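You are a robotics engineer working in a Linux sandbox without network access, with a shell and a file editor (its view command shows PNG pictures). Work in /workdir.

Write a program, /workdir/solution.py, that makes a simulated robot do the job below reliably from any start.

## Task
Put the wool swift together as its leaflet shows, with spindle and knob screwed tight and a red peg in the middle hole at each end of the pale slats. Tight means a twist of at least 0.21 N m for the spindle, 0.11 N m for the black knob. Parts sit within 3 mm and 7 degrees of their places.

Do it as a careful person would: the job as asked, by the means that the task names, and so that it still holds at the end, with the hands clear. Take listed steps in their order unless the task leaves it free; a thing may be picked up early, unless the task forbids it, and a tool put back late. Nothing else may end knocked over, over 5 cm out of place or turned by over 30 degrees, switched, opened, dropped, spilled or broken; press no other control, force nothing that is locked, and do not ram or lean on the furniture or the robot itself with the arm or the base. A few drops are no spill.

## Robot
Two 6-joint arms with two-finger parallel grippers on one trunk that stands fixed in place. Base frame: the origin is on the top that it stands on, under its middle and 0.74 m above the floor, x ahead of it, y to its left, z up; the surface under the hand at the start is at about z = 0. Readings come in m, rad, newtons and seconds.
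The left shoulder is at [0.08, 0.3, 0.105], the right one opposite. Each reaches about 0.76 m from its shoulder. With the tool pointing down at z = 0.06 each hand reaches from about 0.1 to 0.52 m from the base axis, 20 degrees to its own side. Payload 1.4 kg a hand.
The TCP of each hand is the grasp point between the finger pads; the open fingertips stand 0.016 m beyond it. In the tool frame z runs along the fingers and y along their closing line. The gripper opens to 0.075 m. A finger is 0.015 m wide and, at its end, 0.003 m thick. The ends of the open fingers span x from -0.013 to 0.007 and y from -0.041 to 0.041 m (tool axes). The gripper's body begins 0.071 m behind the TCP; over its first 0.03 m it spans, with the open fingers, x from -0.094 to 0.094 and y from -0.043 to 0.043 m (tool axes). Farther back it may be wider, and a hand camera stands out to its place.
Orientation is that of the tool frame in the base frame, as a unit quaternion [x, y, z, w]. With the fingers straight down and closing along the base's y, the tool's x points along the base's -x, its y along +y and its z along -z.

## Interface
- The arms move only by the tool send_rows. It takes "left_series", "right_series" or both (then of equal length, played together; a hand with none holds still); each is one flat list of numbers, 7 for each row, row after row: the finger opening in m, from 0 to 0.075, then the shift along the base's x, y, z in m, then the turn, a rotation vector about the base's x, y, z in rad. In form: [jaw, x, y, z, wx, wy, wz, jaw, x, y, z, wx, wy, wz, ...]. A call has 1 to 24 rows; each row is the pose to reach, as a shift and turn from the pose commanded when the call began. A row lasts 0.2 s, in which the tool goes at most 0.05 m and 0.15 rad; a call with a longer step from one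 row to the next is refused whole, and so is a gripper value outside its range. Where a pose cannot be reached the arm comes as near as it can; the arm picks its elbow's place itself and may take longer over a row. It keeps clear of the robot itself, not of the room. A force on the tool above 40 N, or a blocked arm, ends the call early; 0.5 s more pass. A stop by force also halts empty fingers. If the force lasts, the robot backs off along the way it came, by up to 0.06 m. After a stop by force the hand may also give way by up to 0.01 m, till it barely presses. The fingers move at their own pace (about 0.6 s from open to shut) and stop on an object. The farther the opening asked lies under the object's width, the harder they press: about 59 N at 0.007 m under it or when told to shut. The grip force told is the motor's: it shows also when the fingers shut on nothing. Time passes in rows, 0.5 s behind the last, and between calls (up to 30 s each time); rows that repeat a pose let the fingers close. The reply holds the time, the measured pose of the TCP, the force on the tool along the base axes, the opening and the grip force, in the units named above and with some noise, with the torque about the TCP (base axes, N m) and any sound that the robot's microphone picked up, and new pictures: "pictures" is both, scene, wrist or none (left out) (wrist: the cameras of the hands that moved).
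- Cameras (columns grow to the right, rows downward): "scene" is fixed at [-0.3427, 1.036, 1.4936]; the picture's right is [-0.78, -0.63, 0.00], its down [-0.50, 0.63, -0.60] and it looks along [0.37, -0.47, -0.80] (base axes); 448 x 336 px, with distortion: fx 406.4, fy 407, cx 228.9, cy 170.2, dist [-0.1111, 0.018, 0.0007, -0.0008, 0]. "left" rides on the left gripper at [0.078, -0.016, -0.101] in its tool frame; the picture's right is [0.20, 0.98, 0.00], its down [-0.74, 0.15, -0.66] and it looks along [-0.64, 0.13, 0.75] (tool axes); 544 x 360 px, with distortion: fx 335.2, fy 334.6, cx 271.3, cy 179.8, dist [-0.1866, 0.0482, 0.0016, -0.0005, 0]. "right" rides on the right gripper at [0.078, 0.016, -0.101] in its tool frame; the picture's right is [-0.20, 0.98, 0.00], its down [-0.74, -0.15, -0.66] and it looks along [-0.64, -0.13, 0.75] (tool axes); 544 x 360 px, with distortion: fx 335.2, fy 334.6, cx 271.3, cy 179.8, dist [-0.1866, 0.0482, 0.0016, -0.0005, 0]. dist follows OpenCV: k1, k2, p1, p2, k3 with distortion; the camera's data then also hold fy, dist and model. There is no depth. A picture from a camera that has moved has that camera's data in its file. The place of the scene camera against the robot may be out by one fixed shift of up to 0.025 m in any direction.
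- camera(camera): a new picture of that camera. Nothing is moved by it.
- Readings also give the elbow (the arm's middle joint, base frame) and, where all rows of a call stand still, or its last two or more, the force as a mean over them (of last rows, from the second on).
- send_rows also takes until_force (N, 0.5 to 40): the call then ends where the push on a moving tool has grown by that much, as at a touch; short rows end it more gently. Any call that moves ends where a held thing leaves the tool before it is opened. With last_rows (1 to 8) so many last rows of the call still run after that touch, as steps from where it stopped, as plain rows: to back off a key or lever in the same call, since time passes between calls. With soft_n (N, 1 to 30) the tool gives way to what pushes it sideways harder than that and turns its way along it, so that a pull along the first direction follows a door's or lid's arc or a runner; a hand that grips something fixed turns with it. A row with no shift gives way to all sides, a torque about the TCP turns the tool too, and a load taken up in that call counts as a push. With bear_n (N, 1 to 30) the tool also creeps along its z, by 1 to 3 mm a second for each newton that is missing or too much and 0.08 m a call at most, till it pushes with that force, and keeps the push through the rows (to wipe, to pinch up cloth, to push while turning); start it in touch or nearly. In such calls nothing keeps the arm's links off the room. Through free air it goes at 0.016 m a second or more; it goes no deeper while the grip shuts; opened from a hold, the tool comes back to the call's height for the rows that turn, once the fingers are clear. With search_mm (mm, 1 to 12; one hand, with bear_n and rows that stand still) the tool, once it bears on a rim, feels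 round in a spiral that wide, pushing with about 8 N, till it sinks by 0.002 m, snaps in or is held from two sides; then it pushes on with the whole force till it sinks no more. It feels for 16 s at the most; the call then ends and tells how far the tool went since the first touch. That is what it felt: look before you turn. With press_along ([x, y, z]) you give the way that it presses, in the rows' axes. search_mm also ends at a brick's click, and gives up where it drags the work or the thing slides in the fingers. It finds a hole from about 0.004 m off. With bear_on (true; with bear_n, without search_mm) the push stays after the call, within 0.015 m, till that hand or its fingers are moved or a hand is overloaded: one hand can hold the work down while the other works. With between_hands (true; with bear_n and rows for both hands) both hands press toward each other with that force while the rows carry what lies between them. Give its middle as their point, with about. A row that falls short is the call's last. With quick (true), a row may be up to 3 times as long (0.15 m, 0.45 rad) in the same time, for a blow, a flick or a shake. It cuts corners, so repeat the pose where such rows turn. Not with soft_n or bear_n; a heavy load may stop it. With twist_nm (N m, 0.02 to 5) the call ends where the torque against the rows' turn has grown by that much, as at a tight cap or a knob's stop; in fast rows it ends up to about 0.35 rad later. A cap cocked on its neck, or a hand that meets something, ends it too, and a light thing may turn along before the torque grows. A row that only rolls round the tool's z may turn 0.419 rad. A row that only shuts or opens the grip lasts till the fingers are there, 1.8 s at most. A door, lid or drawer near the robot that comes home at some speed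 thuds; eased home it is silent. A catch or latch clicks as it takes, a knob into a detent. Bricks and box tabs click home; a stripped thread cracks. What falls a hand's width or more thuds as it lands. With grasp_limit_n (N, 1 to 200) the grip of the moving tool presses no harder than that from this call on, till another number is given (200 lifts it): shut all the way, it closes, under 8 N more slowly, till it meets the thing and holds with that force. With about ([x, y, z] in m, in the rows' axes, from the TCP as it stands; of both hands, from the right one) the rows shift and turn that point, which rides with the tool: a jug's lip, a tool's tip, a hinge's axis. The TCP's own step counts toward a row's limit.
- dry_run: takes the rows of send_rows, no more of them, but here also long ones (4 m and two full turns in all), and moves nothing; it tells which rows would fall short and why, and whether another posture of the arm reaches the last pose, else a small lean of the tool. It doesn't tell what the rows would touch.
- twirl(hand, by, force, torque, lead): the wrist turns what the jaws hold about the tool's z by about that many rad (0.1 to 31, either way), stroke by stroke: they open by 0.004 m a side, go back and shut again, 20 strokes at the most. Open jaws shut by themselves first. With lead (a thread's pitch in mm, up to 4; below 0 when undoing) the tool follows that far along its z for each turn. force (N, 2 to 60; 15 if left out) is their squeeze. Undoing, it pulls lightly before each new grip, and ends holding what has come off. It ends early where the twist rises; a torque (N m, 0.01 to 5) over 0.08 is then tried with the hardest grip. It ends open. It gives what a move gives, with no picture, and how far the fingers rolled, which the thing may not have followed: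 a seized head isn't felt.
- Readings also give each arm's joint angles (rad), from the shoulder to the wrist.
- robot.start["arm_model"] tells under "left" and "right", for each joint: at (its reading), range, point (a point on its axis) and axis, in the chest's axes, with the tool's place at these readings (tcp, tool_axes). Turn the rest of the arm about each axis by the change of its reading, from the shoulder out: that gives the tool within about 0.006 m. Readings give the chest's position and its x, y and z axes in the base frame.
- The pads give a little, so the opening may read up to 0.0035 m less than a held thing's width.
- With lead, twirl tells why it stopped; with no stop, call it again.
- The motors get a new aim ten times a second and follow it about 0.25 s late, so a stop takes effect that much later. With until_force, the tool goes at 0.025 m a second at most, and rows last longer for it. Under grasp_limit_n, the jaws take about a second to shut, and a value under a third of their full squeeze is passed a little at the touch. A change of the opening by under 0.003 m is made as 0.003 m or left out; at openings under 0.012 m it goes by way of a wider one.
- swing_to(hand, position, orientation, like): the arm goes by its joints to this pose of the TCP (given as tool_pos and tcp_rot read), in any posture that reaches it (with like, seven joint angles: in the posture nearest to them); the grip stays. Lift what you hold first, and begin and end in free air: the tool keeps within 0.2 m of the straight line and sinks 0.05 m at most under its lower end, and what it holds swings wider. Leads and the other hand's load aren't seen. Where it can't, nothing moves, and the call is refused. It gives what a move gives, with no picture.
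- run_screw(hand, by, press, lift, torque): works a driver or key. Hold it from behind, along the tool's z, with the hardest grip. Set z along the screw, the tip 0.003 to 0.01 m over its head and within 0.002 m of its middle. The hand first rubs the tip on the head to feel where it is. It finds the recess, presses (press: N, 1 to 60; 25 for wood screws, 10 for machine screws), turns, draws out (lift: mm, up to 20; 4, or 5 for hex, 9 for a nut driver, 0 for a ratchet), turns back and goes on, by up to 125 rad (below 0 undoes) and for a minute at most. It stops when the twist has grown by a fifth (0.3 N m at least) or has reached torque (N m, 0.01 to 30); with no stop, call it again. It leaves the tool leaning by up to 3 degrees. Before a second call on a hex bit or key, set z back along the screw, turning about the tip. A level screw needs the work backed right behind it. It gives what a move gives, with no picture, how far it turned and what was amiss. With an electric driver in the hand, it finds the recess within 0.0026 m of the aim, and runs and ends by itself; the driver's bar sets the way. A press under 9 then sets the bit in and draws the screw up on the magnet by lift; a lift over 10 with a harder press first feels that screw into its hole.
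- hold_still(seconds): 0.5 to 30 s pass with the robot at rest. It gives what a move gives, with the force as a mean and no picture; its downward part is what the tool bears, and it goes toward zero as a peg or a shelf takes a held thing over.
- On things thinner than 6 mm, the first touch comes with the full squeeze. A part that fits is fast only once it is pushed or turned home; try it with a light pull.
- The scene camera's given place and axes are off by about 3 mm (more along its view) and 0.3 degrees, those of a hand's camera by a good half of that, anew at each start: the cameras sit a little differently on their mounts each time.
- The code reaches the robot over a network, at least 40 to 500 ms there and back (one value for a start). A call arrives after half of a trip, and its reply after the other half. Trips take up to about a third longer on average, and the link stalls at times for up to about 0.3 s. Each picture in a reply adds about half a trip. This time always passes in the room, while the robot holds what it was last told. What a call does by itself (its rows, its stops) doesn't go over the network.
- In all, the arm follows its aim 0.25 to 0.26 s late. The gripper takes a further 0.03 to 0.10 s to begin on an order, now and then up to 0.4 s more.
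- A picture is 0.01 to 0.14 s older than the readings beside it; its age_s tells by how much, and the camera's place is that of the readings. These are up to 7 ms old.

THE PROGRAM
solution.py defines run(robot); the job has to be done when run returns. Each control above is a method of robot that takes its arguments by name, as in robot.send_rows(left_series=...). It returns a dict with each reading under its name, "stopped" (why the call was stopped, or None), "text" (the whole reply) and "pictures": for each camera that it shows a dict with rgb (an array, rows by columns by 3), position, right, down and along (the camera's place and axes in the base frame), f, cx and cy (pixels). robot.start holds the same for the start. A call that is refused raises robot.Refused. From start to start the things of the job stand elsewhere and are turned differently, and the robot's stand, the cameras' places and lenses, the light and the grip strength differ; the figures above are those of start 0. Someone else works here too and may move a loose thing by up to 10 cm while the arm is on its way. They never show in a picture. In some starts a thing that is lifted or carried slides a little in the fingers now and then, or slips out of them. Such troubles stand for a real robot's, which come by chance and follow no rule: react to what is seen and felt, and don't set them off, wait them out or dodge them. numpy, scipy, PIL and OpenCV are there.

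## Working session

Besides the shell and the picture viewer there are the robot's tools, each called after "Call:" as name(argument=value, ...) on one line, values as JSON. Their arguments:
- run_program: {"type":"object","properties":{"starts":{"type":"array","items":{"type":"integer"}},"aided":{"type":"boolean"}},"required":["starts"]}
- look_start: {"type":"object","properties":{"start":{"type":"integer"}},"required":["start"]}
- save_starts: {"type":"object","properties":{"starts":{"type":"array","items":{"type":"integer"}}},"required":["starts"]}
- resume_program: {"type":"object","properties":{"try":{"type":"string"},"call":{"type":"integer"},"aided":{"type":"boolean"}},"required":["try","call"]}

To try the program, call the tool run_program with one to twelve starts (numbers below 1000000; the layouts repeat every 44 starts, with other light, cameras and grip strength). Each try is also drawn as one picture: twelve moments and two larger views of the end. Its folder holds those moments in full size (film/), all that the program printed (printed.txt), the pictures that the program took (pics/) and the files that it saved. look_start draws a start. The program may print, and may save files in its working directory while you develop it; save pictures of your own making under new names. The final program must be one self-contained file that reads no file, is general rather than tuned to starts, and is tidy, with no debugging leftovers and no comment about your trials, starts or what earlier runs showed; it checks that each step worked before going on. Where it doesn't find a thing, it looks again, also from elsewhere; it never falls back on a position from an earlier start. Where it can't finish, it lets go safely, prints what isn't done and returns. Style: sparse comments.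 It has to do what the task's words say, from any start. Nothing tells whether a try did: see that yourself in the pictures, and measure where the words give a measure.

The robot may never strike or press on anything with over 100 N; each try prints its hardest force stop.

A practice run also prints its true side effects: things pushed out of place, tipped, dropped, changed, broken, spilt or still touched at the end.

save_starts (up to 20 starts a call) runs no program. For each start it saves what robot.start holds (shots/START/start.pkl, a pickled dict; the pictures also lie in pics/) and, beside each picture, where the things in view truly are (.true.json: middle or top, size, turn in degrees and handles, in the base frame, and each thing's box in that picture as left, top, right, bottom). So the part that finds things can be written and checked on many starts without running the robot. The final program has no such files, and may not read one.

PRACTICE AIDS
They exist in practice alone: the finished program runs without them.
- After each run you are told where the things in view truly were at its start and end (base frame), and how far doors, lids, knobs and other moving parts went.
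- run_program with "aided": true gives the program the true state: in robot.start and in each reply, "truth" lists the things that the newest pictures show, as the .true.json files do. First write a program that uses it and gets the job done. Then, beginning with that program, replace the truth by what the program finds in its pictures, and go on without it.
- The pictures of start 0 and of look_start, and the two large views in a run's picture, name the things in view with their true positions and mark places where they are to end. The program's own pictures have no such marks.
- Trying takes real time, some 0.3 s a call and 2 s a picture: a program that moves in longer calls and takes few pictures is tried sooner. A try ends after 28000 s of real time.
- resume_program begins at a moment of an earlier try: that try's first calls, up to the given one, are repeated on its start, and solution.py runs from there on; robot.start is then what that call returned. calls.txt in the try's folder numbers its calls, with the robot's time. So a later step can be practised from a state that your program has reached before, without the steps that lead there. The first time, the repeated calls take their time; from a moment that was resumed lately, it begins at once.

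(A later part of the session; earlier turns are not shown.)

View /workdir/tmp/a.png

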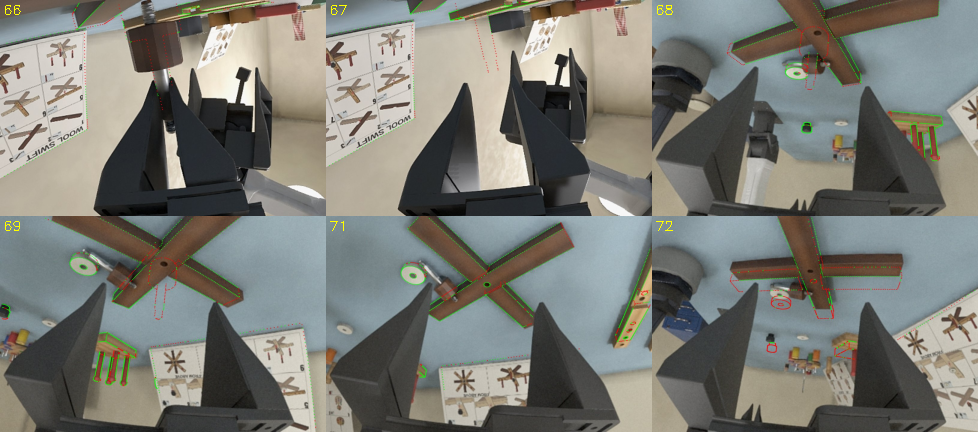

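```bash
cd /workdir && wc -l src/*.py dev/*.py && cat src/09_skills.py
```

```text
   102 src/01_math.py
    73 src/02_kin.py
   205 src/03_shapes.py
   205 src/04_vision.py
   313 src/05_world.py
   194 src/06_find.py
   250 src/07_plan.py
   185 src/07z_site.py
   137 src/08_motion.py
   420 src/09_skills.py
   238 src/10_task.py
    83 dev/base0.py
  2339 dev/core.py
     2 dev/full.py
    28 dev/g1.py
    73 dev/harness.py
    23 dev/tools.py
   130 dev/vis0.py
    18 dev/x1.py
    15 dev/x2.py
    10 dev/x3.py
     9 dev/xlib.py
  5052 total
# ---------------------------------------------------------------- looking about

def lookout(arm, way, azimuth):
    """A high posture in which the hand camera looks down; azimuth counts outward, in degrees."""
    return np.array([azimuth * DEG * arm.side, -0.35, 0.05, -0.1, -0.6 * way * arm.side, 1.57 * way * arm.side])


class Scout:
    """Finds the parts and keeps track of them."""

    def __init__(self, robot):
        self.world = World(robot.start)
        self.driver = Driver(robot, self.world)

    def note(self, *words):
        pass

    def look(self, arm):
        """Takes a picture and follows up what has left its place; returns the things seen."""
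        world = self.world
        view = self.view = self.driver.look(arm)
        seen = world.observe(view)
        for body in list(view.missed):
            pivots = body is world.base and world.cross.seat or body is world.lower and body.seat
            if body not in seen and (pivots and respin(world, body, view) or
                                     body.parent is None and body is not world.leaflet and refind(world, body, [view])):
                self.note("followed", body.name, body.T[:3, 3] * 1000)
                seen.update(world.observe(view, seen))
        return seen

    def survey(self):
        world, driver = self.world, self.driver
        for arm in world.arms:
            world.gauge(world.develop(arm, driver.robot.start["pictures"][arm.name]))
        driver.swing({arm: arm.solve(pose(arm.T[:3, 3] + Z * 0.035, downward(0, 0.12))) for arm in world.arms})
        driver.swing({arm: np.array([0, 0, 0, -0.15, 0, 0]) for arm in world.arms})
        views = []
        for stations in zip([(-1, 20), (-1, -15), (1, 50), (1, 20), (1, -12), (1, -40)],
                            [(-1, -15), (-1, 20), (1, -40), (1, -12), (1, 20), (1, 65)]):
            for arm in world.arms:
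                arm.jaw = 0.004
            driver.swing({arm: lookout(arm, *station) for arm, station in zip(world.arms, stations)})
            views += [driver.look(arm) for arm in world.arms]
            if len(views) == 2:
                for view in views:
                    world.gauge(view)
        last = world.reply
        for arm in world.arms:
            arm.table_tone = np.median([view.table for view in views if view.arm is arm], 0)
        for bodies in ([world.leaflet], [world.block], [world.lower, world.upper], [world.base, world.cross]):
            find(world, bodies, views)
        if world.block.known:
            find_pegs(world, views)
        for step in (world.observe, world.situate):
            for view in views:
                world.read(view.reply)
                step(view)
        world.read(last)
        find_fitted(world, world.spindle, [(world.block, BLOCK_SPINDLE)], views)
        for bodies in ([world.spindle], world.discs, [world.knob]):
            find(world, bodies, views)
        world.heights = survey_clutter(world, views)
        world.tidy()
        for body in world.bodies():
            body.missed = False
        for body in (world.block, world.base, *leaflet_order(world)):
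            if not body.known and body.shape is not PEG:
                with contextlib.suppress(Trouble):
                    self.locate(body)

    def park(self, arm):
        if abs(arm.posture - rest_posture(arm)).max() > 0.2:
            self.driver.travel(arm, rest_posture(arm))

    def watch(self, arm, point, distance=0.26, but=(), unlike=()):
        """Takes the camera to where it sees a point, from another side than before; returns its line of sight."""
        options = vantages(self.world, arm, point, distance, but)
        options.sort(key=lambda option: option[0] + sum(2 * ramp(option[2] @ sight, 0.7, 1) for sight in unlike))
        for cost, posture, sight in options[:3]:
            try:
                arm.jaw = 0.075
                self.driver.travel(arm, posture)
                self.note("watch", arm.name, cost, sight, norm(arm.camera.T[:3, 3] - point))
                return sight
            except Blocked:
                continue

    def inspect(self, point, distance, but=(), unlike=()):
        """Looks at a point with the nearer free hand; returns the line of sight and what was seen."""
        for arm in sorted(self.world.arms, key=lambda arm: norm(point - foot(arm.side))):
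            if not arm.load:
                if not self.world.other(arm).load:
                    self.park(self.world.other(arm))
                sight = self.watch(arm, point, distance, but, unlike)
                if sight is not None:
                    return sight, self.look(arm)
        return None, {}

    def locate(self, body):
        """Looks for a part round where it last was, then all over the table; a closer look has to bear it out."""
        world, views, sights = self.world, [], []
        last = body.T[:3, 3] * (1, 1, 0)
        near = last[:2] if last.any() else None
        spots = [last] * 3 * bool(last.any()) + sorted(
            (np.array([x, y, 0]) for x in (0.15, 0.42) for y in np.arange(-0.55, 0.7, 0.2)),
            key=lambda spot: norm(spot - (last if last.any() else world.block.T[:3, 3])))
        places = [(world.block, hole) for hole in {PEG: BLOCK_PEGS, SPINDLE: [BLOCK_SPINDLE]}.get(body.shape, [])]
        places += [(seat.anchor, raised(seat.local, height))
                   for seat in open_seats(world, body.shape) for height in (0, 0.005, 0.009)]

        def search(spot, distance, unlike, near, reach):
            sight, _ = self.inspect(spot, distance, [body], unlike)
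            if sight is not None:
                body.known = False
                sights.append(sight)
                views.append(self.view)
                find_fitted(world, body, places, views[-2:])
                find(world, [body], views[-2:], near, reach, True)
                self.note("search", body.name, body.known, body.T[:3, 3] * 1000, body.T[2, :3], [round(v[0], 1) for v in world.verdicts[:5]])
            return body.known

        body.known = False
        for spot in spots:
            if search(spot, 0.34, sights * (spot is last), near, 9):
                middle = body.shape.middle(body.T)
                if search(middle, 0.22, sights[-1:], middle[:2], 0.08):
                    if body is world.block:
                        find_pegs(world, views)
                    world.observe(views[-1])
                    body.missed = False
                    return
        raise Trouble("the %s is nowhere to be seen" % body.name)


# ---------------------------------------------------------------- handling parts

class Fitter(Scout):
    """Picks parts up, puts them down, fits them and screws them in."""

    def grip(self, body, hold):
        """Closes a hand on a part, steering by its own camera."""
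        world, driver, arm = self.world, self.driver, hold.arm
        grasp, planned = inv(body.T) @ hold.pick, body.T
        self.park(world.other(arm))
        arm.jaw = hold.gap
        driver.travel(arm, driver.posture(arm, hold.pick @ pose(-Z * BACK)))
        for back in (0.006, 0):
            self.look(arm)
            if body.missed or norm((body.T - planned)[:3, 3]) > 0.015 or norm(body.T[:3, 0] - planned[:3, 0]) > 0.2:
                raise Trouble("the %s is not where it was" % body.name)
            if back:
                self.check_grasp(arm, body, body.T @ grasp)
            driver.line(arm, body.T @ grasp @ pose(-Z * back))
        for _ in range(2):
            self.note("settle", (arm.T - body.T @ grasp)[:3, 3] * 1000)
            if (abs(arm.T - body.T @ grasp)[:3, 3] > np.array([1.5, 1.5, 0.7]) * MM).any():
                driver.line(arm, body.T @ grasp)
        arm.hold = hold
        driver.jaws(arm, 0)
        self.note("grip", arm.gap, hold.grasp.width)
        if not self.gripping(arm):
            raise Trouble("the fingers missed the %s" % body.name)

    def check_grasp(self, arm, body, tool):
        """Makes sure from close by that a part lies the way up that was thought, with room for the fingers."""
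        world = self.world
        if body.parent is None and (body.shape is KNOB or not len(body.shape.flanks)):
            other_way = overturned(world, self.view, body)
            self.note("flip", body.name, np.array(world.flip))
            if other_way is not None:
                body.reset(None, other_way, spread(1, 1))
                raise Trouble("the %s lies the other way up" % body.name)
        postures = self.driver.straight(arm, tool, 0.01)
        if Space(world, arm, [body]).room(postures, hand_balls(arm.side, arm.jaw), False, -0.01).min() < -0.001:
            raise Trouble("there is no room for the fingers at the %s" % body.name)

    @staticmethod
    def gripping(arm):
        return abs(arm.gap - arm.hold.grasp.width + 0.001) < 0.004

    def pick(self, body, hold):
        """Grips and lifts a part; the fingers centre it and turn it flat to their pads."""
        arm, lift = hold.arm, clearing(self.world, body)
        self.grip(body, hold)
        body.attach(arm)
        R, centre = body.local[:3, :3], apply(inv(body.local), (0, 0, 0.005))
        if len(body.shape.flanks):
            R, centre = between(R[:, 2], unit(R[:, 2] * (1, 0, 1))) @ R, centre * (0, 0, 1)
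        else:
            across = 1 + np.argmax(abs(R[1, 1:]))
            R, centre[across] = between(R[:, across], Y * np.sign(R[1, across])) @ R, 0.009 * (across == 2)
        body.local = pose(apply(body.local, centre) * (1, 0, 1) - R @ centre, R)
        body.loosen(np.r_[0.7 * MM, 0.4 * MM, 0.5 * MM, DEG, 2 * DEG, DEG], arm.T)
        arm.load, body.seat = body, None
        self.driver.line(arm, raised(arm.T, lift))
        self.check_load(arm)

    def check_load(self, arm):
        """Makes sure that the part is still in the hand, and sees how it lies there."""
        if not self.gripping(arm):
            raise Trouble("the %s has slipped out of the fingers" % arm.load.name)
        arm.load.loosen(SLIDE / 6, arm.T)
        self.look(arm)
        if arm.load.missed:
            arm.load.loosen(SLIDE * 2, arm.T)
            self.look(arm)

    def carry(self, arm, T, height):
        """Takes the held part to some height over a pose; returns that pose, turned as the hold needs it."""
        body = arm.load
        T = min(spins(body.shape, T), key=lambda spin: norm(spin @ inv(body.local) - arm.hold.place))
        self.driver.travel(arm, self.driver.posture(arm, raised(T, height) @ inv(body.local)))
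        self.check_load(arm)
        return T

    def put(self, arm, T):
        """Sets the held part down on the table."""
        body, driver = arm.load, self.driver
        T = self.carry(arm, T, LIFT)
        if clearance(apply(T, body.shape.balls[:, :3]), self.world.boxes([body]), body.shape.balls[:, 3]).min() < 0:
            raise Trouble("something lies where the %s should go" % body.name)
        driver.line(arm, raised(T, 0.005) @ inv(body.local))
        for _ in range(2):
            if (body.T - T)[2, 3] > 0.001:
                driver.line(arm, raised(T, -0.0015) @ inv(body.local), 0.004, touching=True)
        self.let_go(arm)
        body.reset(None, pose(body.T[:3, 3] * (1, 1, 0) + Z * T[2, 3], T[:3, :3]), ON_TABLE / 4)
        body.missed = body not in self.back_off(arm)

    def let_go(self, arm):
        self.driver.jaws(arm, arm.hold.parting)
        arm.load = None

    def back_off(self, arm):
        ways = [arm.T @ pose(-Z * BACK * share) for share in (1, 0.75, 0.5, 0.25, 0)]
        self.driver.line(arm, next((T for T in ways if arm.leeway(arm.solve(T)) > 0.04), arm.T))
        return self.look(arm)

    def withdraw(self, arm):
        """Takes a hand, with what it holds, straight out from among things."""
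        for _ in range(6):
            if Space(self.world, arm, [arm.load]).room(arm.posture[None], self.driver.balls(arm), False)[0] > 0.008:
                return
            ways = [raised(arm.T, 0.015)] + [arm.T @ pose(-Z * 0.015)] * (not arm.load)
            ways = [T for T in ways if arm.leeway(arm.solve(T)) > 0.03]
            if ways:
                self.driver.line(arm, ways[-1])

    def landing(self, arm, goal, point, tolerance, subsets):
        """The joint steps, by as few joints as are worth their scatter, that take a point to its goal."""
        at = apply(arm.T, point)
        J = jacobian(arm.side, arm.posture, at) / tolerance[:, None]
        error = np.r_[apply(goal, point) - at, rotvec(goal[:3, :3] @ arm.T[:3, :3].T)] / tolerance
        options = []
        for subset in subsets:
            step = np.zeros(6)
            step[subset] = np.linalg.lstsq(J[:, subset], error, rcond=None)[0]
            rest = norm(error - J @ step)
            options.append((rest ** 2 + (0.0015 * norm(J[:, subset])) ** 2, rest, step))
        return min(options, key=lambda option: option[0])[1:]

    def align(self, arm, goal, tolerance, height, look):
        """Hovers where the shoulder alone will lower the held part to its goal; returns that step."""
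        subsets = [[1, *more] for n in range(1, 6) for more in itertools.combinations((0, 2, 3, 4, 5), n)]
        fresh, point = False, arm.load.local[:3, 3]
        for attempt in range(10):
            rest, drop = self.landing(arm, goal(), point, tolerance, [[1]])
            if attempt == 0 or rest < 1 + 0.08 * attempt and not fresh:
                look()
                rest, drop = self.landing(arm, goal(), point, tolerance, [[1]])
                fresh = rest < 3
            self.note("align", attempt, round(rest, 2), (apply(forward(arm.side, arm.posture + drop), point) - apply(inv(arm.stand) @ goal(), point)) * 1000, round(drop[1] * 1000))
            if rest < 1 + 0.08 * attempt:
                break
            step = self.landing(arm, goal(), point, tolerance, subsets)[1]
            hover = step[1] + height / jacobian(arm.side, arm.posture, apply(arm.T, point))[2, 1]
            step[1] = hover if abs(hover) > 0.008 else 0
            run_up = np.array([0.02, 0.02, 0.03, 0.03, 0.025, 0.025]) * (step != 0)
            self.driver.follow({arm: [arm.posture + step - run_up * t for t in (1, 1, 0.5, 0.2, 0)]})
        return self.landing(arm, goal(), point, tolerance, [[1]])[1]

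    def wiggle(self, arm, T, radius, spin):
        """Circles the hand round a pose that bears down, so that a part on a rim slips in."""
        rows = [pose(T[:3, 3] + (turn(Z * a) @ X) * radius * size, turn(Z * spin * size * np.sin(a / 2)) @ T[:3, :3])
                for a, size in zip(np.arange(21) * np.pi / 4, np.interp(np.arange(21), (0, 17, 20), (0.15, 1, 0)))]
        self.driver.follow({arm: self.driver.posture(arm, np.array(rows))}, touching=True)

    def sink(self, arm, tool, left):
        """Lowers the held part in short steps till nothing is left to go; False if it stays stuck."""
        step, stuck = 0.005, 0
        while left() > 0.0012:
            before = left()
            step = min(step, before + 0.002)
            self.driver.line(arm, tool(before - step), 0.004, touching=True)
            self.note("sink", (arm.T - tool(0))[:3, 3] * 1000, np.array(arm.force))
            if before - left() > 0.4 * min(step, before):
                step = min(step * 1.6, 0.012)
                continue
            if left() < 0.0025 or stuck == 2:
                break
            step, stuck = 0.005, stuck + 1
            self.wiggle(arm, tool(left() - 0.003), 0.0015 * stuck + 0.0005, 0.03 * (not len(arm.load.shape.flanks)))
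            self.note("wiggle", (arm.T - tool(0))[:3, 3] * 1000, np.array(arm.force))
        return left() < 0.0025

    def mate(self, arm, seat, rest):
        """Fits the held part into its seat, down to some height above it, while the other hand watches."""
        body, anchor, world, driver = arm.load, seat.anchor, self.world, self.driver
        depth = seat.depth - rest

        def tool(height):
            return anchor.T @ raised(seat.local, rest + height) @ inv(body.local)

        def left():
            return (inv(anchor.T) @ body.T - seat.local)[2, 3] - rest

        def look():
            for eye in eyes:
                self.look(eye)
                self.note("seen", eye.name, (inv(anchor.T) @ body.T - seat.local)[:3, 3] * 1000, np.sqrt(np.diag(world.covariance(body, anchor))[:3]) * 1000)

        mouth = apply(anchor.T @ seat.local, Z * (seat.depth + 0.002))
        sight = self.watch(world.other(arm), mouth, but=[anchor, world.base, world.cross, world.spindle])
        eyes = [arm] if sight is None else [world.other(arm), arm]
        tolerance = np.r_[np.ones(3) * seat.aim[0] * MM, np.array([1.5, 1.5, seat.aim[1]]) * DEG]
        for _ in range(4):
            driver.line(arm, tool(depth + 0.006))
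            step = self.align(arm, lambda: tool(depth), tolerance, 0.005, look)
            driver.follow({arm: [arm.posture + step * t for t in (0.5, 1, 1.5)]}, touching=True)
            self.note("entry", (inv(anchor.T) @ body.T - seat.local)[:3, 3] * 1000, np.array(arm.force))
            self.sink(arm, tool, left)
            world.jostle()
            body.loosen(SLIDE / 6, arm.T)
            look()
            if left() < 0.0025:
                return
        raise Trouble("the %s does not go into its place" % body.name)

    def wind(self, arm, axis, angles, push=0.0, **options):
        """Turns the hand clockwise about an upright axis, following the thread; False if it is stopped."""
        rows = axis @ np.array([flat(0, 0, -a, -a * LEAD) for a in angles]) @ inv(axis) @ arm.T
        try:
            self.driver.follow({arm: self.driver.posture(arm, rows)}, touching=True, push=push, **options)
        except Stopped as stop:
            if "torque" not in str(stop):
                raise
            return False
        return True

    def start_thread(self, arm, axis):
        """Gives the held part a first turn, as far as the hand can, so that it stays on when let go."""
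        angles = np.arange(1, 25) * 0.1
        q = arm.solve(axis @ np.array([flat(0, 0, -a) for a in angles]) @ inv(axis) @ arm.T)
        ok = arm.leeway(q) > 0.1
        ok[ok] = Space(self.world, arm, [arm.load]).room(q[ok], hand_balls(arm.side, arm.hold.parting)) > 0.002
        angles = angles[np.cumprod(ok) > 0]
        self.note("start thread", len(angles))
        if len(angles):
            self.wind(arm, axis, np.r_[angles, angles[-1]], np.r_[np.full(len(angles), 5), 0], twist_nm=0.2)

    def tighten(self, arm, axis, span, torque):
        """Twists on in small steps; True once the wrist has borne the torque, or nearly that for long."""
        start, strain = arm.T, 0
        for angle in np.arange(0.04, min(span, 0.9), 0.04):
            goal = self.driver.posture(arm, axis @ flat(0, 0, -angle) @ inv(axis) @ start)
            self.driver.follow({arm: [goal]}, touching=True, push=BEARING)
            self.note("tighten", angle, wrap(heading(start) - heading(arm.T)), arm.torque[2], arm.force[2])
            strain += 1 if arm.torque[2] > torque else 0.25 * (arm.torque[2] > 0.7 * torque)
            if strain >= 2:
                break
        self.driver.follow({arm: [arm.posture]}, touching=True)
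        return strain >= 2

    def screw(self, body, seat):
        """Screws a part that stands in its thread home and tight, stroke by stroke."""
        world, driver, thread = self.world, self.driver, THREADS[body.shape]

        def axis():
            return pose(apply(seat.anchor.T, seat.local[:3, 3]))

        def height():
            return (body.T - axis())[2, 3]

        def grip(yaw):
            return axis() @ pose(Z * (height() + thread.grip), downward(yaw))

        sweeps = {arm: stroke(Space(world, arm, parked=True), grip(0)[:3, 3]) for arm in world.arms}
        arm = max(sweeps, key=lambda arm: -np.diff(sweeps[arm])[0] - norm(axis()[:3, 3] - foot(arm.side)))
        first, last = sweeps[arm]
        if first - last < 0.6:
            raise Trouble("neither hand can turn the %s" % body.name)
        self.park(world.other(arm))
        arm.jaw = 0.056
        driver.travel(arm, driver.posture(arm, raised(grip(first), 0.003)))
        for _ in range(int(1.6 * thread.length / LEAD / (first - last)) + 6):
            world.jostle()
            body.loosen(np.r_[0.2 * MM, 0.2 * MM, 0.4 * MM, 0.3 * DEG, 0.3 * DEG, 0])
            self.look(arm)
            self.note("stroke", first - last, (inv(seat.anchor.T) @ body.T - seat.local)[:3, 3] * 1000, (arm.T - grip(first))[:3, 3] * 1000, world.base.T[:2, 3] * 1000, heading(world.base.T) / DEG)
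            if norm((arm.T - grip(first))[:3, 3]) > 0.002:
                driver.line(arm, grip(first))
            driver.jaws(arm, 0)
            if abs(arm.gap - 0.031) > 0.004:
                raise Trouble("the fingers missed the %s" % body.name)
            before, near = heading(arm.T), height() < 0.0013
            angles = np.linspace(0, first - last, int((first - last) / (0.07 if near else 0.142)) + 2)[1:]
            pushes = np.r_[np.full(len(angles), BEARING if near else 5), 0]
            free = self.wind(arm, axis(), np.r_[angles, angles[-1]], pushes, twist_nm=0.45 * thread.torque)
            turned = wrap(before - heading(arm.T) - 1.5) + 1.5
            self.note("  turned", turned, np.array(arm.torque), np.array(arm.force))
            tight = not free and self.tighten(arm, axis(), first - last - turned + 0.15, thread.torque)
            body.local = raised(body.local, -turned * LEAD)
            driver.jaws(arm, 0.056)
            if tight:
                world.jostle()
                self.withdraw(arm)
                return
            yaws = np.linspace(first - wrap(before - heading(arm.T) - 1.5) - 1.5, first, 12)[1:]
            driver.follow({arm: driver.posture(arm, np.array([grip(yaw) for yaw in yaws]))}, quick=True)
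        raise Trouble("the %s does not get tight" % body.name)
```

```bash
cd /workdir && cat src/10_task.py src/07z_site.py
```

```text
# ---------------------------------------------------------------- the job

def seated(body, seat):
    """Whether a part lies in its seat, as far as the cameras have seen."""
    if not body.known or body.missed or body.parent is not seat.anchor:
        return False
    offset = inv(seat.local) @ body.local
    return norm(offset[:3, 3]) < 0.0025 and offset[2, 2] > np.cos(5 * DEG)


class Builder(Fitter):
    """Follows the leaflet, trying each step anew from whatever state a mishap has left."""

    def __init__(self, robot):
        super().__init__(robot)
        self.site, self.tried, self.fallen = None, [], []

    def persist(self, step, *arguments):
        for attempt in range(TRIES):
            try:
                if attempt:
                    self.recover(attempt % 2 == 0)
                return step(*arguments)
            except Trouble as trouble:
                last = trouble
                self.note("TROUBLE", trouble)
                print("Trying again: %s." % trouble)
        raise last

    def recover(self, afresh):
        """Frees the hands and finds what has fallen; a held part is put down if the step is to start afresh."""
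        world = self.world
        self.driver.call("hold_still", seconds=0.5)
        world.jostle()
        for arm in world.arms:
            if arm.load and not self.gripping(arm):
                arm.load.attach(None)
                self.fallen.append(arm.load)
                arm.load.known, arm.load = False, None
            if not arm.load and not arm.jaw:
                self.driver.jaws(arm, max(arm.gap + 0.015, arm.hold.parting))
        for arm in sorted(world.arms, key=lambda arm: bool(arm.load)):
            self.withdraw(arm)
            if world.other(arm).load:
                self.park(arm)
        for arm in world.arms:
            if arm.load and afresh:
                self.set_aside(arm)
        while self.fallen:
            self.locate(self.fallen.pop())

    def set_aside(self, arm):
        """Puts the held part down on a free place."""
        body = arm.load
        self.park(self.world.other(arm))
        _, hold = stopover(self.world, body, self.site, arm)
        if hold is None:
            raise Trouble("there is no place to put the %s down" % body.name)
        arm.hold = arm.hold._replace(place=hold.place, parting=hold.parting)
        self.put(arm, hold.place @ inv(hold.grasp.tool))

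    def move(self, body, hold):
        self.pick(body, hold)
        self.put(hold.arm, hold.place @ inv(hold.grasp.tool))

    def fetch(self, body, seat):
        """Gets a part into a hand that can take it to its seat or the site, by way of other places if need be."""
        world = self.world
        for _ in range(6):
            if isinstance(body.parent, Arm):
                return body.parent
            if not body.known or body.missed:
                self.locate(body)
            places = seatings(world, body, seat.anchor.T @ seat.local if seat else self.site, seat)
            ways = [hold._replace(cost=hold.cost + sum(
                1.5 for arm, tool in self.tried if arm is hold.arm and np.allclose(tool, hold.grasp.tool)))
                for hold in holds(world, body, ratings(world, body, body.T, clearing(world, body)), places)]
            ways.sort(key=lambda hold: hold.cost)
            cost, detour = stopover(world, body, self.site) if cheapest(ways) > RELAY else (np.inf, None)
            self.note("fetch", body.name, cheapest(ways), cost)
            if cost + 2 < cheapest(ways):
                self.move(body, detour)
            elif ways:
                self.note("hold", ways[0].arm.name, ways[0].grasp.tool[:3, 3] * 1000, np.arctan2(ways[0].grasp.tool[0, 2], -ways[0].grasp.tool[2, 2]), ways[0].gap)
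                self.tried.append((ways[0].arm, ways[0].grasp.tool))
                self.pick(body, ways[0])
            else:
                body.missed = True
                break
        raise Trouble("the %s cannot be taken to its place" % body.name)

    def clear_site(self, margin):
        """Moves small parts out of the way of the swift."""
        world = self.world
        for body, crowded in in_the_way(world, np.array([(*self.site[:2, 3], heading(self.site))]), margin).items():
            if crowded[0] and not any(arm.load for arm in world.arms):
                if body.missed:
                    self.locate(body)
                hold = stopover(world, body, self.site)[1]
                if hold:
                    self.move(body, hold)

    def lay_base(self):
        world, base = self.world, self.world.base
        for arm in world.arms:
            if arm.load:
                self.set_aside(arm)
        if not base.known or base.missed:
            self.locate(base)
        self.site = choose_site(world)
        self.note("site", self.site[:2, 3] * 1000, heading(self.site) / DEG)
        self.clear_site(0.042)
        if norm(self.site - base.T) > 0.05:
            self.put(self.fetch(base, None), self.site)
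        if base.missed:
            raise Trouble("the base slat is not where it was put")

    def install(self, body, seat):
        """Takes a part from wherever it is into its seat, and checks that it stays there."""
        world, thread = self.world, THREADS.get(body.shape)
        if world.base.missed:
            self.regain_base()
        if not isinstance(body.parent, Arm) and (not body.known or body.missed):
            self.locate(body)
        self.site = world.base.T
        offset = (body.local - seat.local)[:3, 3]
        started = thread and body.parent is seat.anchor and norm(offset[:2]) < 0.002 and offset[2] < seat.depth
        if not started and not seated(body, seat):
            self.clear_site(0.028)
            arm = self.fetch(body, seat)
            anchor = seat.anchor.T
            turned = seat._replace(local=inv(anchor) @ self.carry(arm, anchor @ seat.local, seat.depth + HOVER))
            self.mate(arm, turned, thread.length if thread else 0)
            if thread and arm.T[2, 2] < -0.85:
                self.park(world.other(arm))
                self.start_thread(arm, pose(apply(seat.anchor.T, seat.local[:3, 3])))
            self.let_go(arm)
            body.attach(seat.anchor)
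            body.loosen(np.r_[spread(0.6, 1)[:2], 1.2 * MM, DEG, DEG, DEG])
            world.jostle()
            self.confirm(body, self.back_off(arm))
        if thread:
            self.screw(body, seat)
            self.confirm(body, {})
        self.note("placed", body.name, (body.local - seat.local)[:3, 3] * 1000, np.arccos(min(body.local[2, 2], 1)) / DEG, heading(body.local) / DEG)
        if not seated(body, seat):
            raise Trouble("the %s does not sit right" % body.name)
        if len(body.shape.flanks):
            body.reset(seat.anchor, seat.local, seat.play)
        body.seat = seat._replace(local=min(spins(body.shape, seat.local), key=lambda T: norm(T - body.local)))

    def confirm(self, body, seen):
        """Looks from other sides till a part has been seen where it should be."""
        sights = []
        for _ in range(3):
            if body in seen:
                return
            sight, seen = self.inspect(apply(body.T, body.shape.balls[:, :3].mean(0)), 0.24, [body], sights)
            sights += [sight] * (sight is not None)
        if body not in seen:
            body.missed = True
            raise Trouble("the %s is not to be seen in its place" % body.name)

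    def regain_base(self):
        sights = []
        for _ in range(3):
            if self.world.base.missed:
                sight, _ = self.inspect(self.world.base.T[:3, 3], 0.36, self.world.bodies(), sights)
                sights += [sight] * (sight is not None)

    def next_peg(self):
        """The hole that is hardest to reach, and the best peg for it."""
        world = self.world
        holes = [seat for seat in list(leaflet_order(world).values())[-4:] if not any(
            peg.seat and norm((peg.T - seat.anchor.T @ seat.local)[:3, 3]) < 0.01 for peg in world.pegs)]
        loose = [peg for peg in world.pegs if not peg.seat]
        picks = {peg: ratings(world, peg, peg.T) for peg in loose}
        options = []
        for seat in holes:
            places = seatings(world, loose[0], seat.anchor.T @ seat.local, seat)
            costs = [min(cheapest(holds(world, peg, picks[peg], places)), 50) + 5 * peg.T[0, 3] for peg in loose]
            options.append((min(costs) + 10 * (seat.anchor.T @ seat.local)[0, 3], loose[np.argmin(costs)], seat))
        return max(options, key=lambda option: option[0])[1:]

    def square_up(self):
        """Swings the pale slats, by a peg, to lie midway between the dark ones."""
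        world = self.world
        for _ in range(3):
            self.confirm(world.lower, {})
            error = wrap(heading(world.lower.local) - np.pi / 4, np.pi / 2)
            self.note("square", error / DEG)
            if abs(error) < 3 * DEG:
                return
            axis = world.spindle.T
            swing = axis @ flat(0, 0, -error) @ inv(axis)
            ways = [(hold, peg) for peg in world.pegs for hold in holds(
                world, peg, ratings(world, peg, peg.T, 0), ratings(world, peg, swing @ peg.T, 0))[:1]]
            if not ways:
                break
            hold, peg = min(ways, key=lambda way: way[0].cost)
            self.grip(peg, hold)
            shift = (swing @ peg.T - peg.T)[:3, 3]
            self.driver.line(hold.arm, pose(shift) @ hold.arm.T, 0.004, touching=True)
            world.lower.local = world.lower.local @ flat(0, 0, -error)
            self.let_go(hold.arm)
            world.jostle()
            self.back_off(hold.arm)
        raise Trouble("the pale slats do not lie midway between the dark ones")

    def done(self, what):
        self.tried = []
        print("Done: %s." % what)

    def build(self):
        world = self.world
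        if world.heights is None:
            self.survey()
            self.done("survey")
        if self.site is None:
            self.persist(self.lay_base)
            self.done("base slat")
        for index in range(7):
            if not world.discs[0].known and world.discs[1].known:
                world.discs.reverse()
            body, seat = list(leaflet_order(world).items())[index]
            if not body.seat:
                self.persist(self.install, body, seat)
                self.done(body.name)
        while not all(peg.seat for peg in world.pegs):
            self.persist(self.install, *self.next_peg())
            self.done("peg")
        self.persist(self.square_up)
        for arm in world.arms:
            self.park(arm)


def run(robot):
    Builder(robot).build()
# ---------------------------------------------------------------- where the swift is built

# A part's place on its anchor; the height above it where the two meet; how closely to aim there,
# in mm and degrees of heading; and its play once it is in.
Seat = namedtuple("Seat", "anchor local depth aim play")
# The height above its seat where a screwed part first rests, where to grip it, and the torque to read.
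Thread = namedtuple("Thread", "length grip torque")
THREADS = {SPINDLE: Thread(0.005, 0.041, 0.48), KNOB: Thread(0.009, 0.027, 0.3)}
LEAD = 0.00125 / (2 * np.pi)
BEARING = 15
RELAY = 5
TRIES = 8


def leaflet_order(world):
    """The parts that go onto the base slat, each with its seat."""
    def seat(anchor, x, z, yaw, depth, aim, play):
        return Seat(anchor, flat(x * MM, 0, yaw * DEG, z * MM), depth * MM, aim,
                    np.r_[0.35 * MM, 0.35 * MM, 0.25 * MM, np.array(play) * DEG])

    holes = [seat(slat, x, 2, 0, 16, (0.6, 8), (1, 1, 0)) for slat in (world.lower, world.upper) for x in (122, -122)]
    return {world.cross: seat(world.base, 0, 0, 90, 9, (0.4, 0.6), (0.1, 0.1, 0.9)),
            world.spindle: seat(world.base, 0, 3, 0, 15, (0.6, 8), (0.3, 0.3, 0)),
            world.discs[0]: seat(world.spindle, 0, 41, 0, 47, (0.7, 8), (0.3, 0.3, 0)),
            world.lower: seat(world.spindle, 0, 50, 45, 38, (0.7, 2), (0.7, 0.7, 4)),
            world.upper: seat(world.lower, 0, 0, 90, 29, (0.7, 1), (0.4, 0.4, 0.9)),
            world.discs[1]: seat(world.spindle, 0, 68, 0, 20, (0.7, 8), (0.7, 0.7, 0)),
            world.knob: seat(world.spindle, 0, 78, 0, 10, (0.6, 8), (0.3, 0.3, 0)),
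            **dict(zip(world.pegs, holes))}


def laid_out(world, site):
    """The poses of all parts of a swift whose base slat lies at the site."""
    poses = {world.base: site}
    for body, seat in leaflet_order(world).items():
        poses[body] = poses[seat.anchor] @ seat.local
    return poses


def seatings(world, body, T, seat, gone=(), ghost=()):
    """The ratings for fitting a part; the knob has to be held from above for its first turn."""
    places = ratings(world, body, T, HOVER + (seat.depth if seat else HOVER), gone, ghost)
    for costs, tools, _ in places:
        costs[(tools[:, 2, 2] > -0.9) & (body.shape is KNOB)] = np.inf
    return places


def distance_map(space, boxes, z):
    """A function from places to how far the nearest obstacle is at some height."""
    distances = space.distance(TABLE[::2, ::2] + Z * z, boxes)
    return lambda P: ndimage.map_coordinates(distances, np.moveaxis((P - TABLE[0, 0])[..., :2] / (2 * CELL), -1, 0),
                                             order=1, mode="nearest")


def spokes(sites, yaw, length):
    """Points along a slat, for many sites given as x, y and heading."""
    along = np.c_[np.cos(sites[:, 2] + yaw), np.sin(sites[:, 2] + yaw), np.zeros(len(sites))]
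    return (sites * (1, 1, 0))[:, None] + np.linspace(-1, 1, 17)[:, None] * (length / 2 - 0.01) * along[:, None]


def in_the_way(world, sites, margin=0.042):
    """For each small part on the table, whether it lies too near a swift at each of the sites."""
    dark = np.hstack([spokes(sites, yaw, 0.28) for yaw in (0, np.pi / 2)])
    both = np.hstack([dark] + [spokes(sites, yaw * np.pi / 4, 0.34) for yaw in (1, 3)])
    small = {world.spindle: dark, world.discs[0]: dark, world.discs[1]: both, world.knob: both}
    return {body: clearance(points * (1, 1, 0) + Z * 0.008, body.shape.placed(body.T), 0, 0.05).min(1) < margin
            for body, points in small.items() if body.known and body.parent is None}


def rough_costs(world, sites):
    """A first rating of many sites, by the room round them and their distance from the arms."""
    crowded = in_the_way(world, sites)
    costs = RELAY * sum(crowded.values(), np.zeros(len(sites)))
    for gone, z, yaws, length in (([], 0.009, [0], 0.28), ([world.cross], 0.009, [2], 0.28),
                                  ([world.cross, world.lower, world.upper], 0.062, [1, 3], 0.34)):
        space = Space(world, world.arms[0], [world.base, *crowded, *gone], parked=True)
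        distance = distance_map(space, space.boxes, z)
        room = np.min([distance(spokes(sites, yaw * np.pi / 4, length)).min(1) for yaw in yaws], 0) - 0.02
        costs += np.where(room < 0.006, np.inf, 4 * ramp(room, 0.035, 0.006) ** 2)
    near, far = np.sort([norm(sites[:, :2] - foot(side)[:2], axis=1) for side in SIDES.values()], 0)
    return costs + 40 * np.maximum(abs(near - 0.265) - 0.04, 0) + 10 * np.maximum(far - 0.38, 0)


def appraise(world, site, limit):
    """What it costs to build the swift at a site, step by step; it gives up beyond the limit."""
    poses, order, gone, ghost, total = laid_out(world, site), leaflet_order(world), [], [], 0
    for body, T in poses.items():
        if body in order or norm(T - body.T) > 0.001:
            places = seatings(world, body, T, order.get(body), gone, ghost)
            cost = 2 * RELAY + min(rating[0].min() for rating in places)
            if body is world.pegs[0]:
                peg_picks = [ratings(world, peg, peg.T, LIFT, gone, ghost) for peg in world.pegs if peg.known]
            if body.shape is PEG:
                cost = min([cost] + [cheapest(holds(world, body, picks, places)) for picks in peg_picks])
            elif body.known:
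                cost = min(cost, cheapest(holds(world, body, ratings(world, body, body.T, LIFT, gone, ghost), places)))
            total += min(cost, 50)
        ghost, gone = ghost + body.shape.placed(T), gone + [body] * (body.shape is not PEG)
        if body.shape in THREADS:
            thread = THREADS[body.shape]
            sweeps = [stroke(Space(world, arm, gone, ghost, True), T[:3, 3] + Z * (thread.grip + thread.length))
                      for arm in world.arms]
            total += 12 / (max(first - last for first, last in sweeps) + 0.2) - 3.6
        if total > limit:
            break
    return total


def choose_site(world):
    """The best place for the base slat; the discs are put in the order that suits it."""
    grid = itertools.product(np.arange(0.16, 0.42, 0.0125), np.arange(-0.4, 0.5, 0.0125), np.arange(24) * np.pi / 24)
    sites = np.vstack([(*world.base.T[:2, 3], heading(world.base.T)), list(grid)])
    costs = []
    for _ in world.discs:
        costs.append(rough_costs(world, sites))
        world.discs.reverse()
    discs, swapped, costs = world.discs, np.argmin(costs, 0), np.min(costs, 0)
    best, left = (np.inf, world.base.T, discs), costs.copy()
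    for _ in range(24):
        i = np.argmin(left)
        if left[i] + 8 >= best[0]:
            break
        world.discs = discs[::-1] if swapped[i] else discs
        cost = costs[i] + appraise(world, flat(*sites[i]), best[0] - costs[i])
        world.trace.append((sites[i], costs[i], cost))
        best = min(best, (cost, flat(*sites[i]), world.discs), key=lambda entry: entry[0])
        apart = norm(sites[:, :2] - sites[i, :2], axis=1) / 0.05 + abs(wrap(sites[:, 2] - sites[i, 2], np.pi)) / 0.6
        left += 6 * ramp(apart, 1.5, 0.5)
    world.discs = best[2]
    return best[1]


def stopover(world, body, site, holder=None):
    """A free place on the table from which a part can go on to its seat: the cost, and the way there."""
    poses, order, shape = laid_out(world, site), leaflet_order(world), body.shape
    parts = [part for part in poses if part.shape is not PEG or part is body]
    earlier = [part for part in parts[:parts.index(body)] if not part.seat]
    ghost = [box for part in earlier for box in part.shape.placed(poses[part])]
    if holder:
        usable = np.array([np.allclose(grasp.tool, holder.hold.grasp.tool) for grasp in grasps(shape)])
        picks = [(np.where(usable & (arm is holder), 0, np.inf), usable, usable) for arm in world.arms]
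    else:
        picks = ratings(world, body, body.T, clearing(world, body))
    places = seatings(world, body, poses[body], order.get(body), earlier, ghost)
    space = Space(world, world.arms[0], [body], [box for part in parts for box in part.shape.placed(poses[part])], True)
    maps, options = [distance_map(space, space.boxes, z) for z in (0.008, 0.06)], []
    for release in shape.rests + shape.tips:
        rest = max(shape.rests, key=lambda rest: rest[2, :3] @ release[2, :3])
        if release is not shape.rests[0] and (body.T[2, 2] > 0.9 or rest[2, 2] < body.T[2, 2] - 0.3):
            continue
        upright = len(shape.flanks) and abs(release[2, 2]) > 0.9
        spots = np.array(list(itertools.product(np.arange(0.1, 0.5, 0.02), np.arange(-0.56, 0.6, 0.02),
                                                np.arange(1 if upright else 12) * np.pi / 6)))
        balls = shape.balls[::max(len(shape.balls) // 10, 1)]
        P = np.array([apply(flat(*spot) @ release, balls[:, :3]) for spot in spots])
        room = (np.min([distance(P) for distance in maps], 0) - balls[:, 3]).min(1)
        costs = np.where(room < 0.014, np.inf, 3 * ramp(room, 0.045, 0.014)) + 6 * (rest is not release)
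        for rating in (picks, places):
            costs += np.min([min(cost.min(), 9) + 25 * np.maximum(
                abs(norm(spots[:, :2] - foot(arm.side)[:2], axis=1) - 0.31) - 0.09, 0)
                for arm, (cost, _, _) in zip(world.arms, rating)], 0)
        wanted = 15 if upright else 40
        for i in np.argsort(costs + world.rng.uniform(0, 1.5, len(spots)))[:5 * wanted]:
            spot = flat(*spots[i])
            ways = holds(world, body, picks, ratings(world, body, spot @ release)) if np.isfinite(costs[i]) else []
            if ways:
                onward = cheapest(holds(world, body, ratings(world, body, spot @ rest, LIFT, earlier, ghost), places))
                options.append((ways[0].cost + min(onward, 30 + 10 * (1 - rest[2, 2])) + costs[i] / 2, ways[0]))
                wanted -= 1
            if not wanted:
                break
    return min(options, key=lambda option: option[0], default=(np.inf, None))


def open_seats(world, shape):
    """The seats that a part of this shape could be in by now."""
    return [seat for part, seat in leaflet_order(world).items()
            if part.shape is shape and (seat.anchor.seat or seat.anchor is world.base)]


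def clearing(world, body):
    """How far a part has to be lifted to come free."""
    offsets = [((inv(seat.anchor.T @ seat.local) @ body.T)[:3, 3], seat.depth) for seat in open_seats(world, body.shape)]
    return max([LIFT] + [depth + HOVER - offset[2] for offset, depth in offsets
                         if norm(offset[:2]) < 0.005 and offset[2] > -0.005])
```

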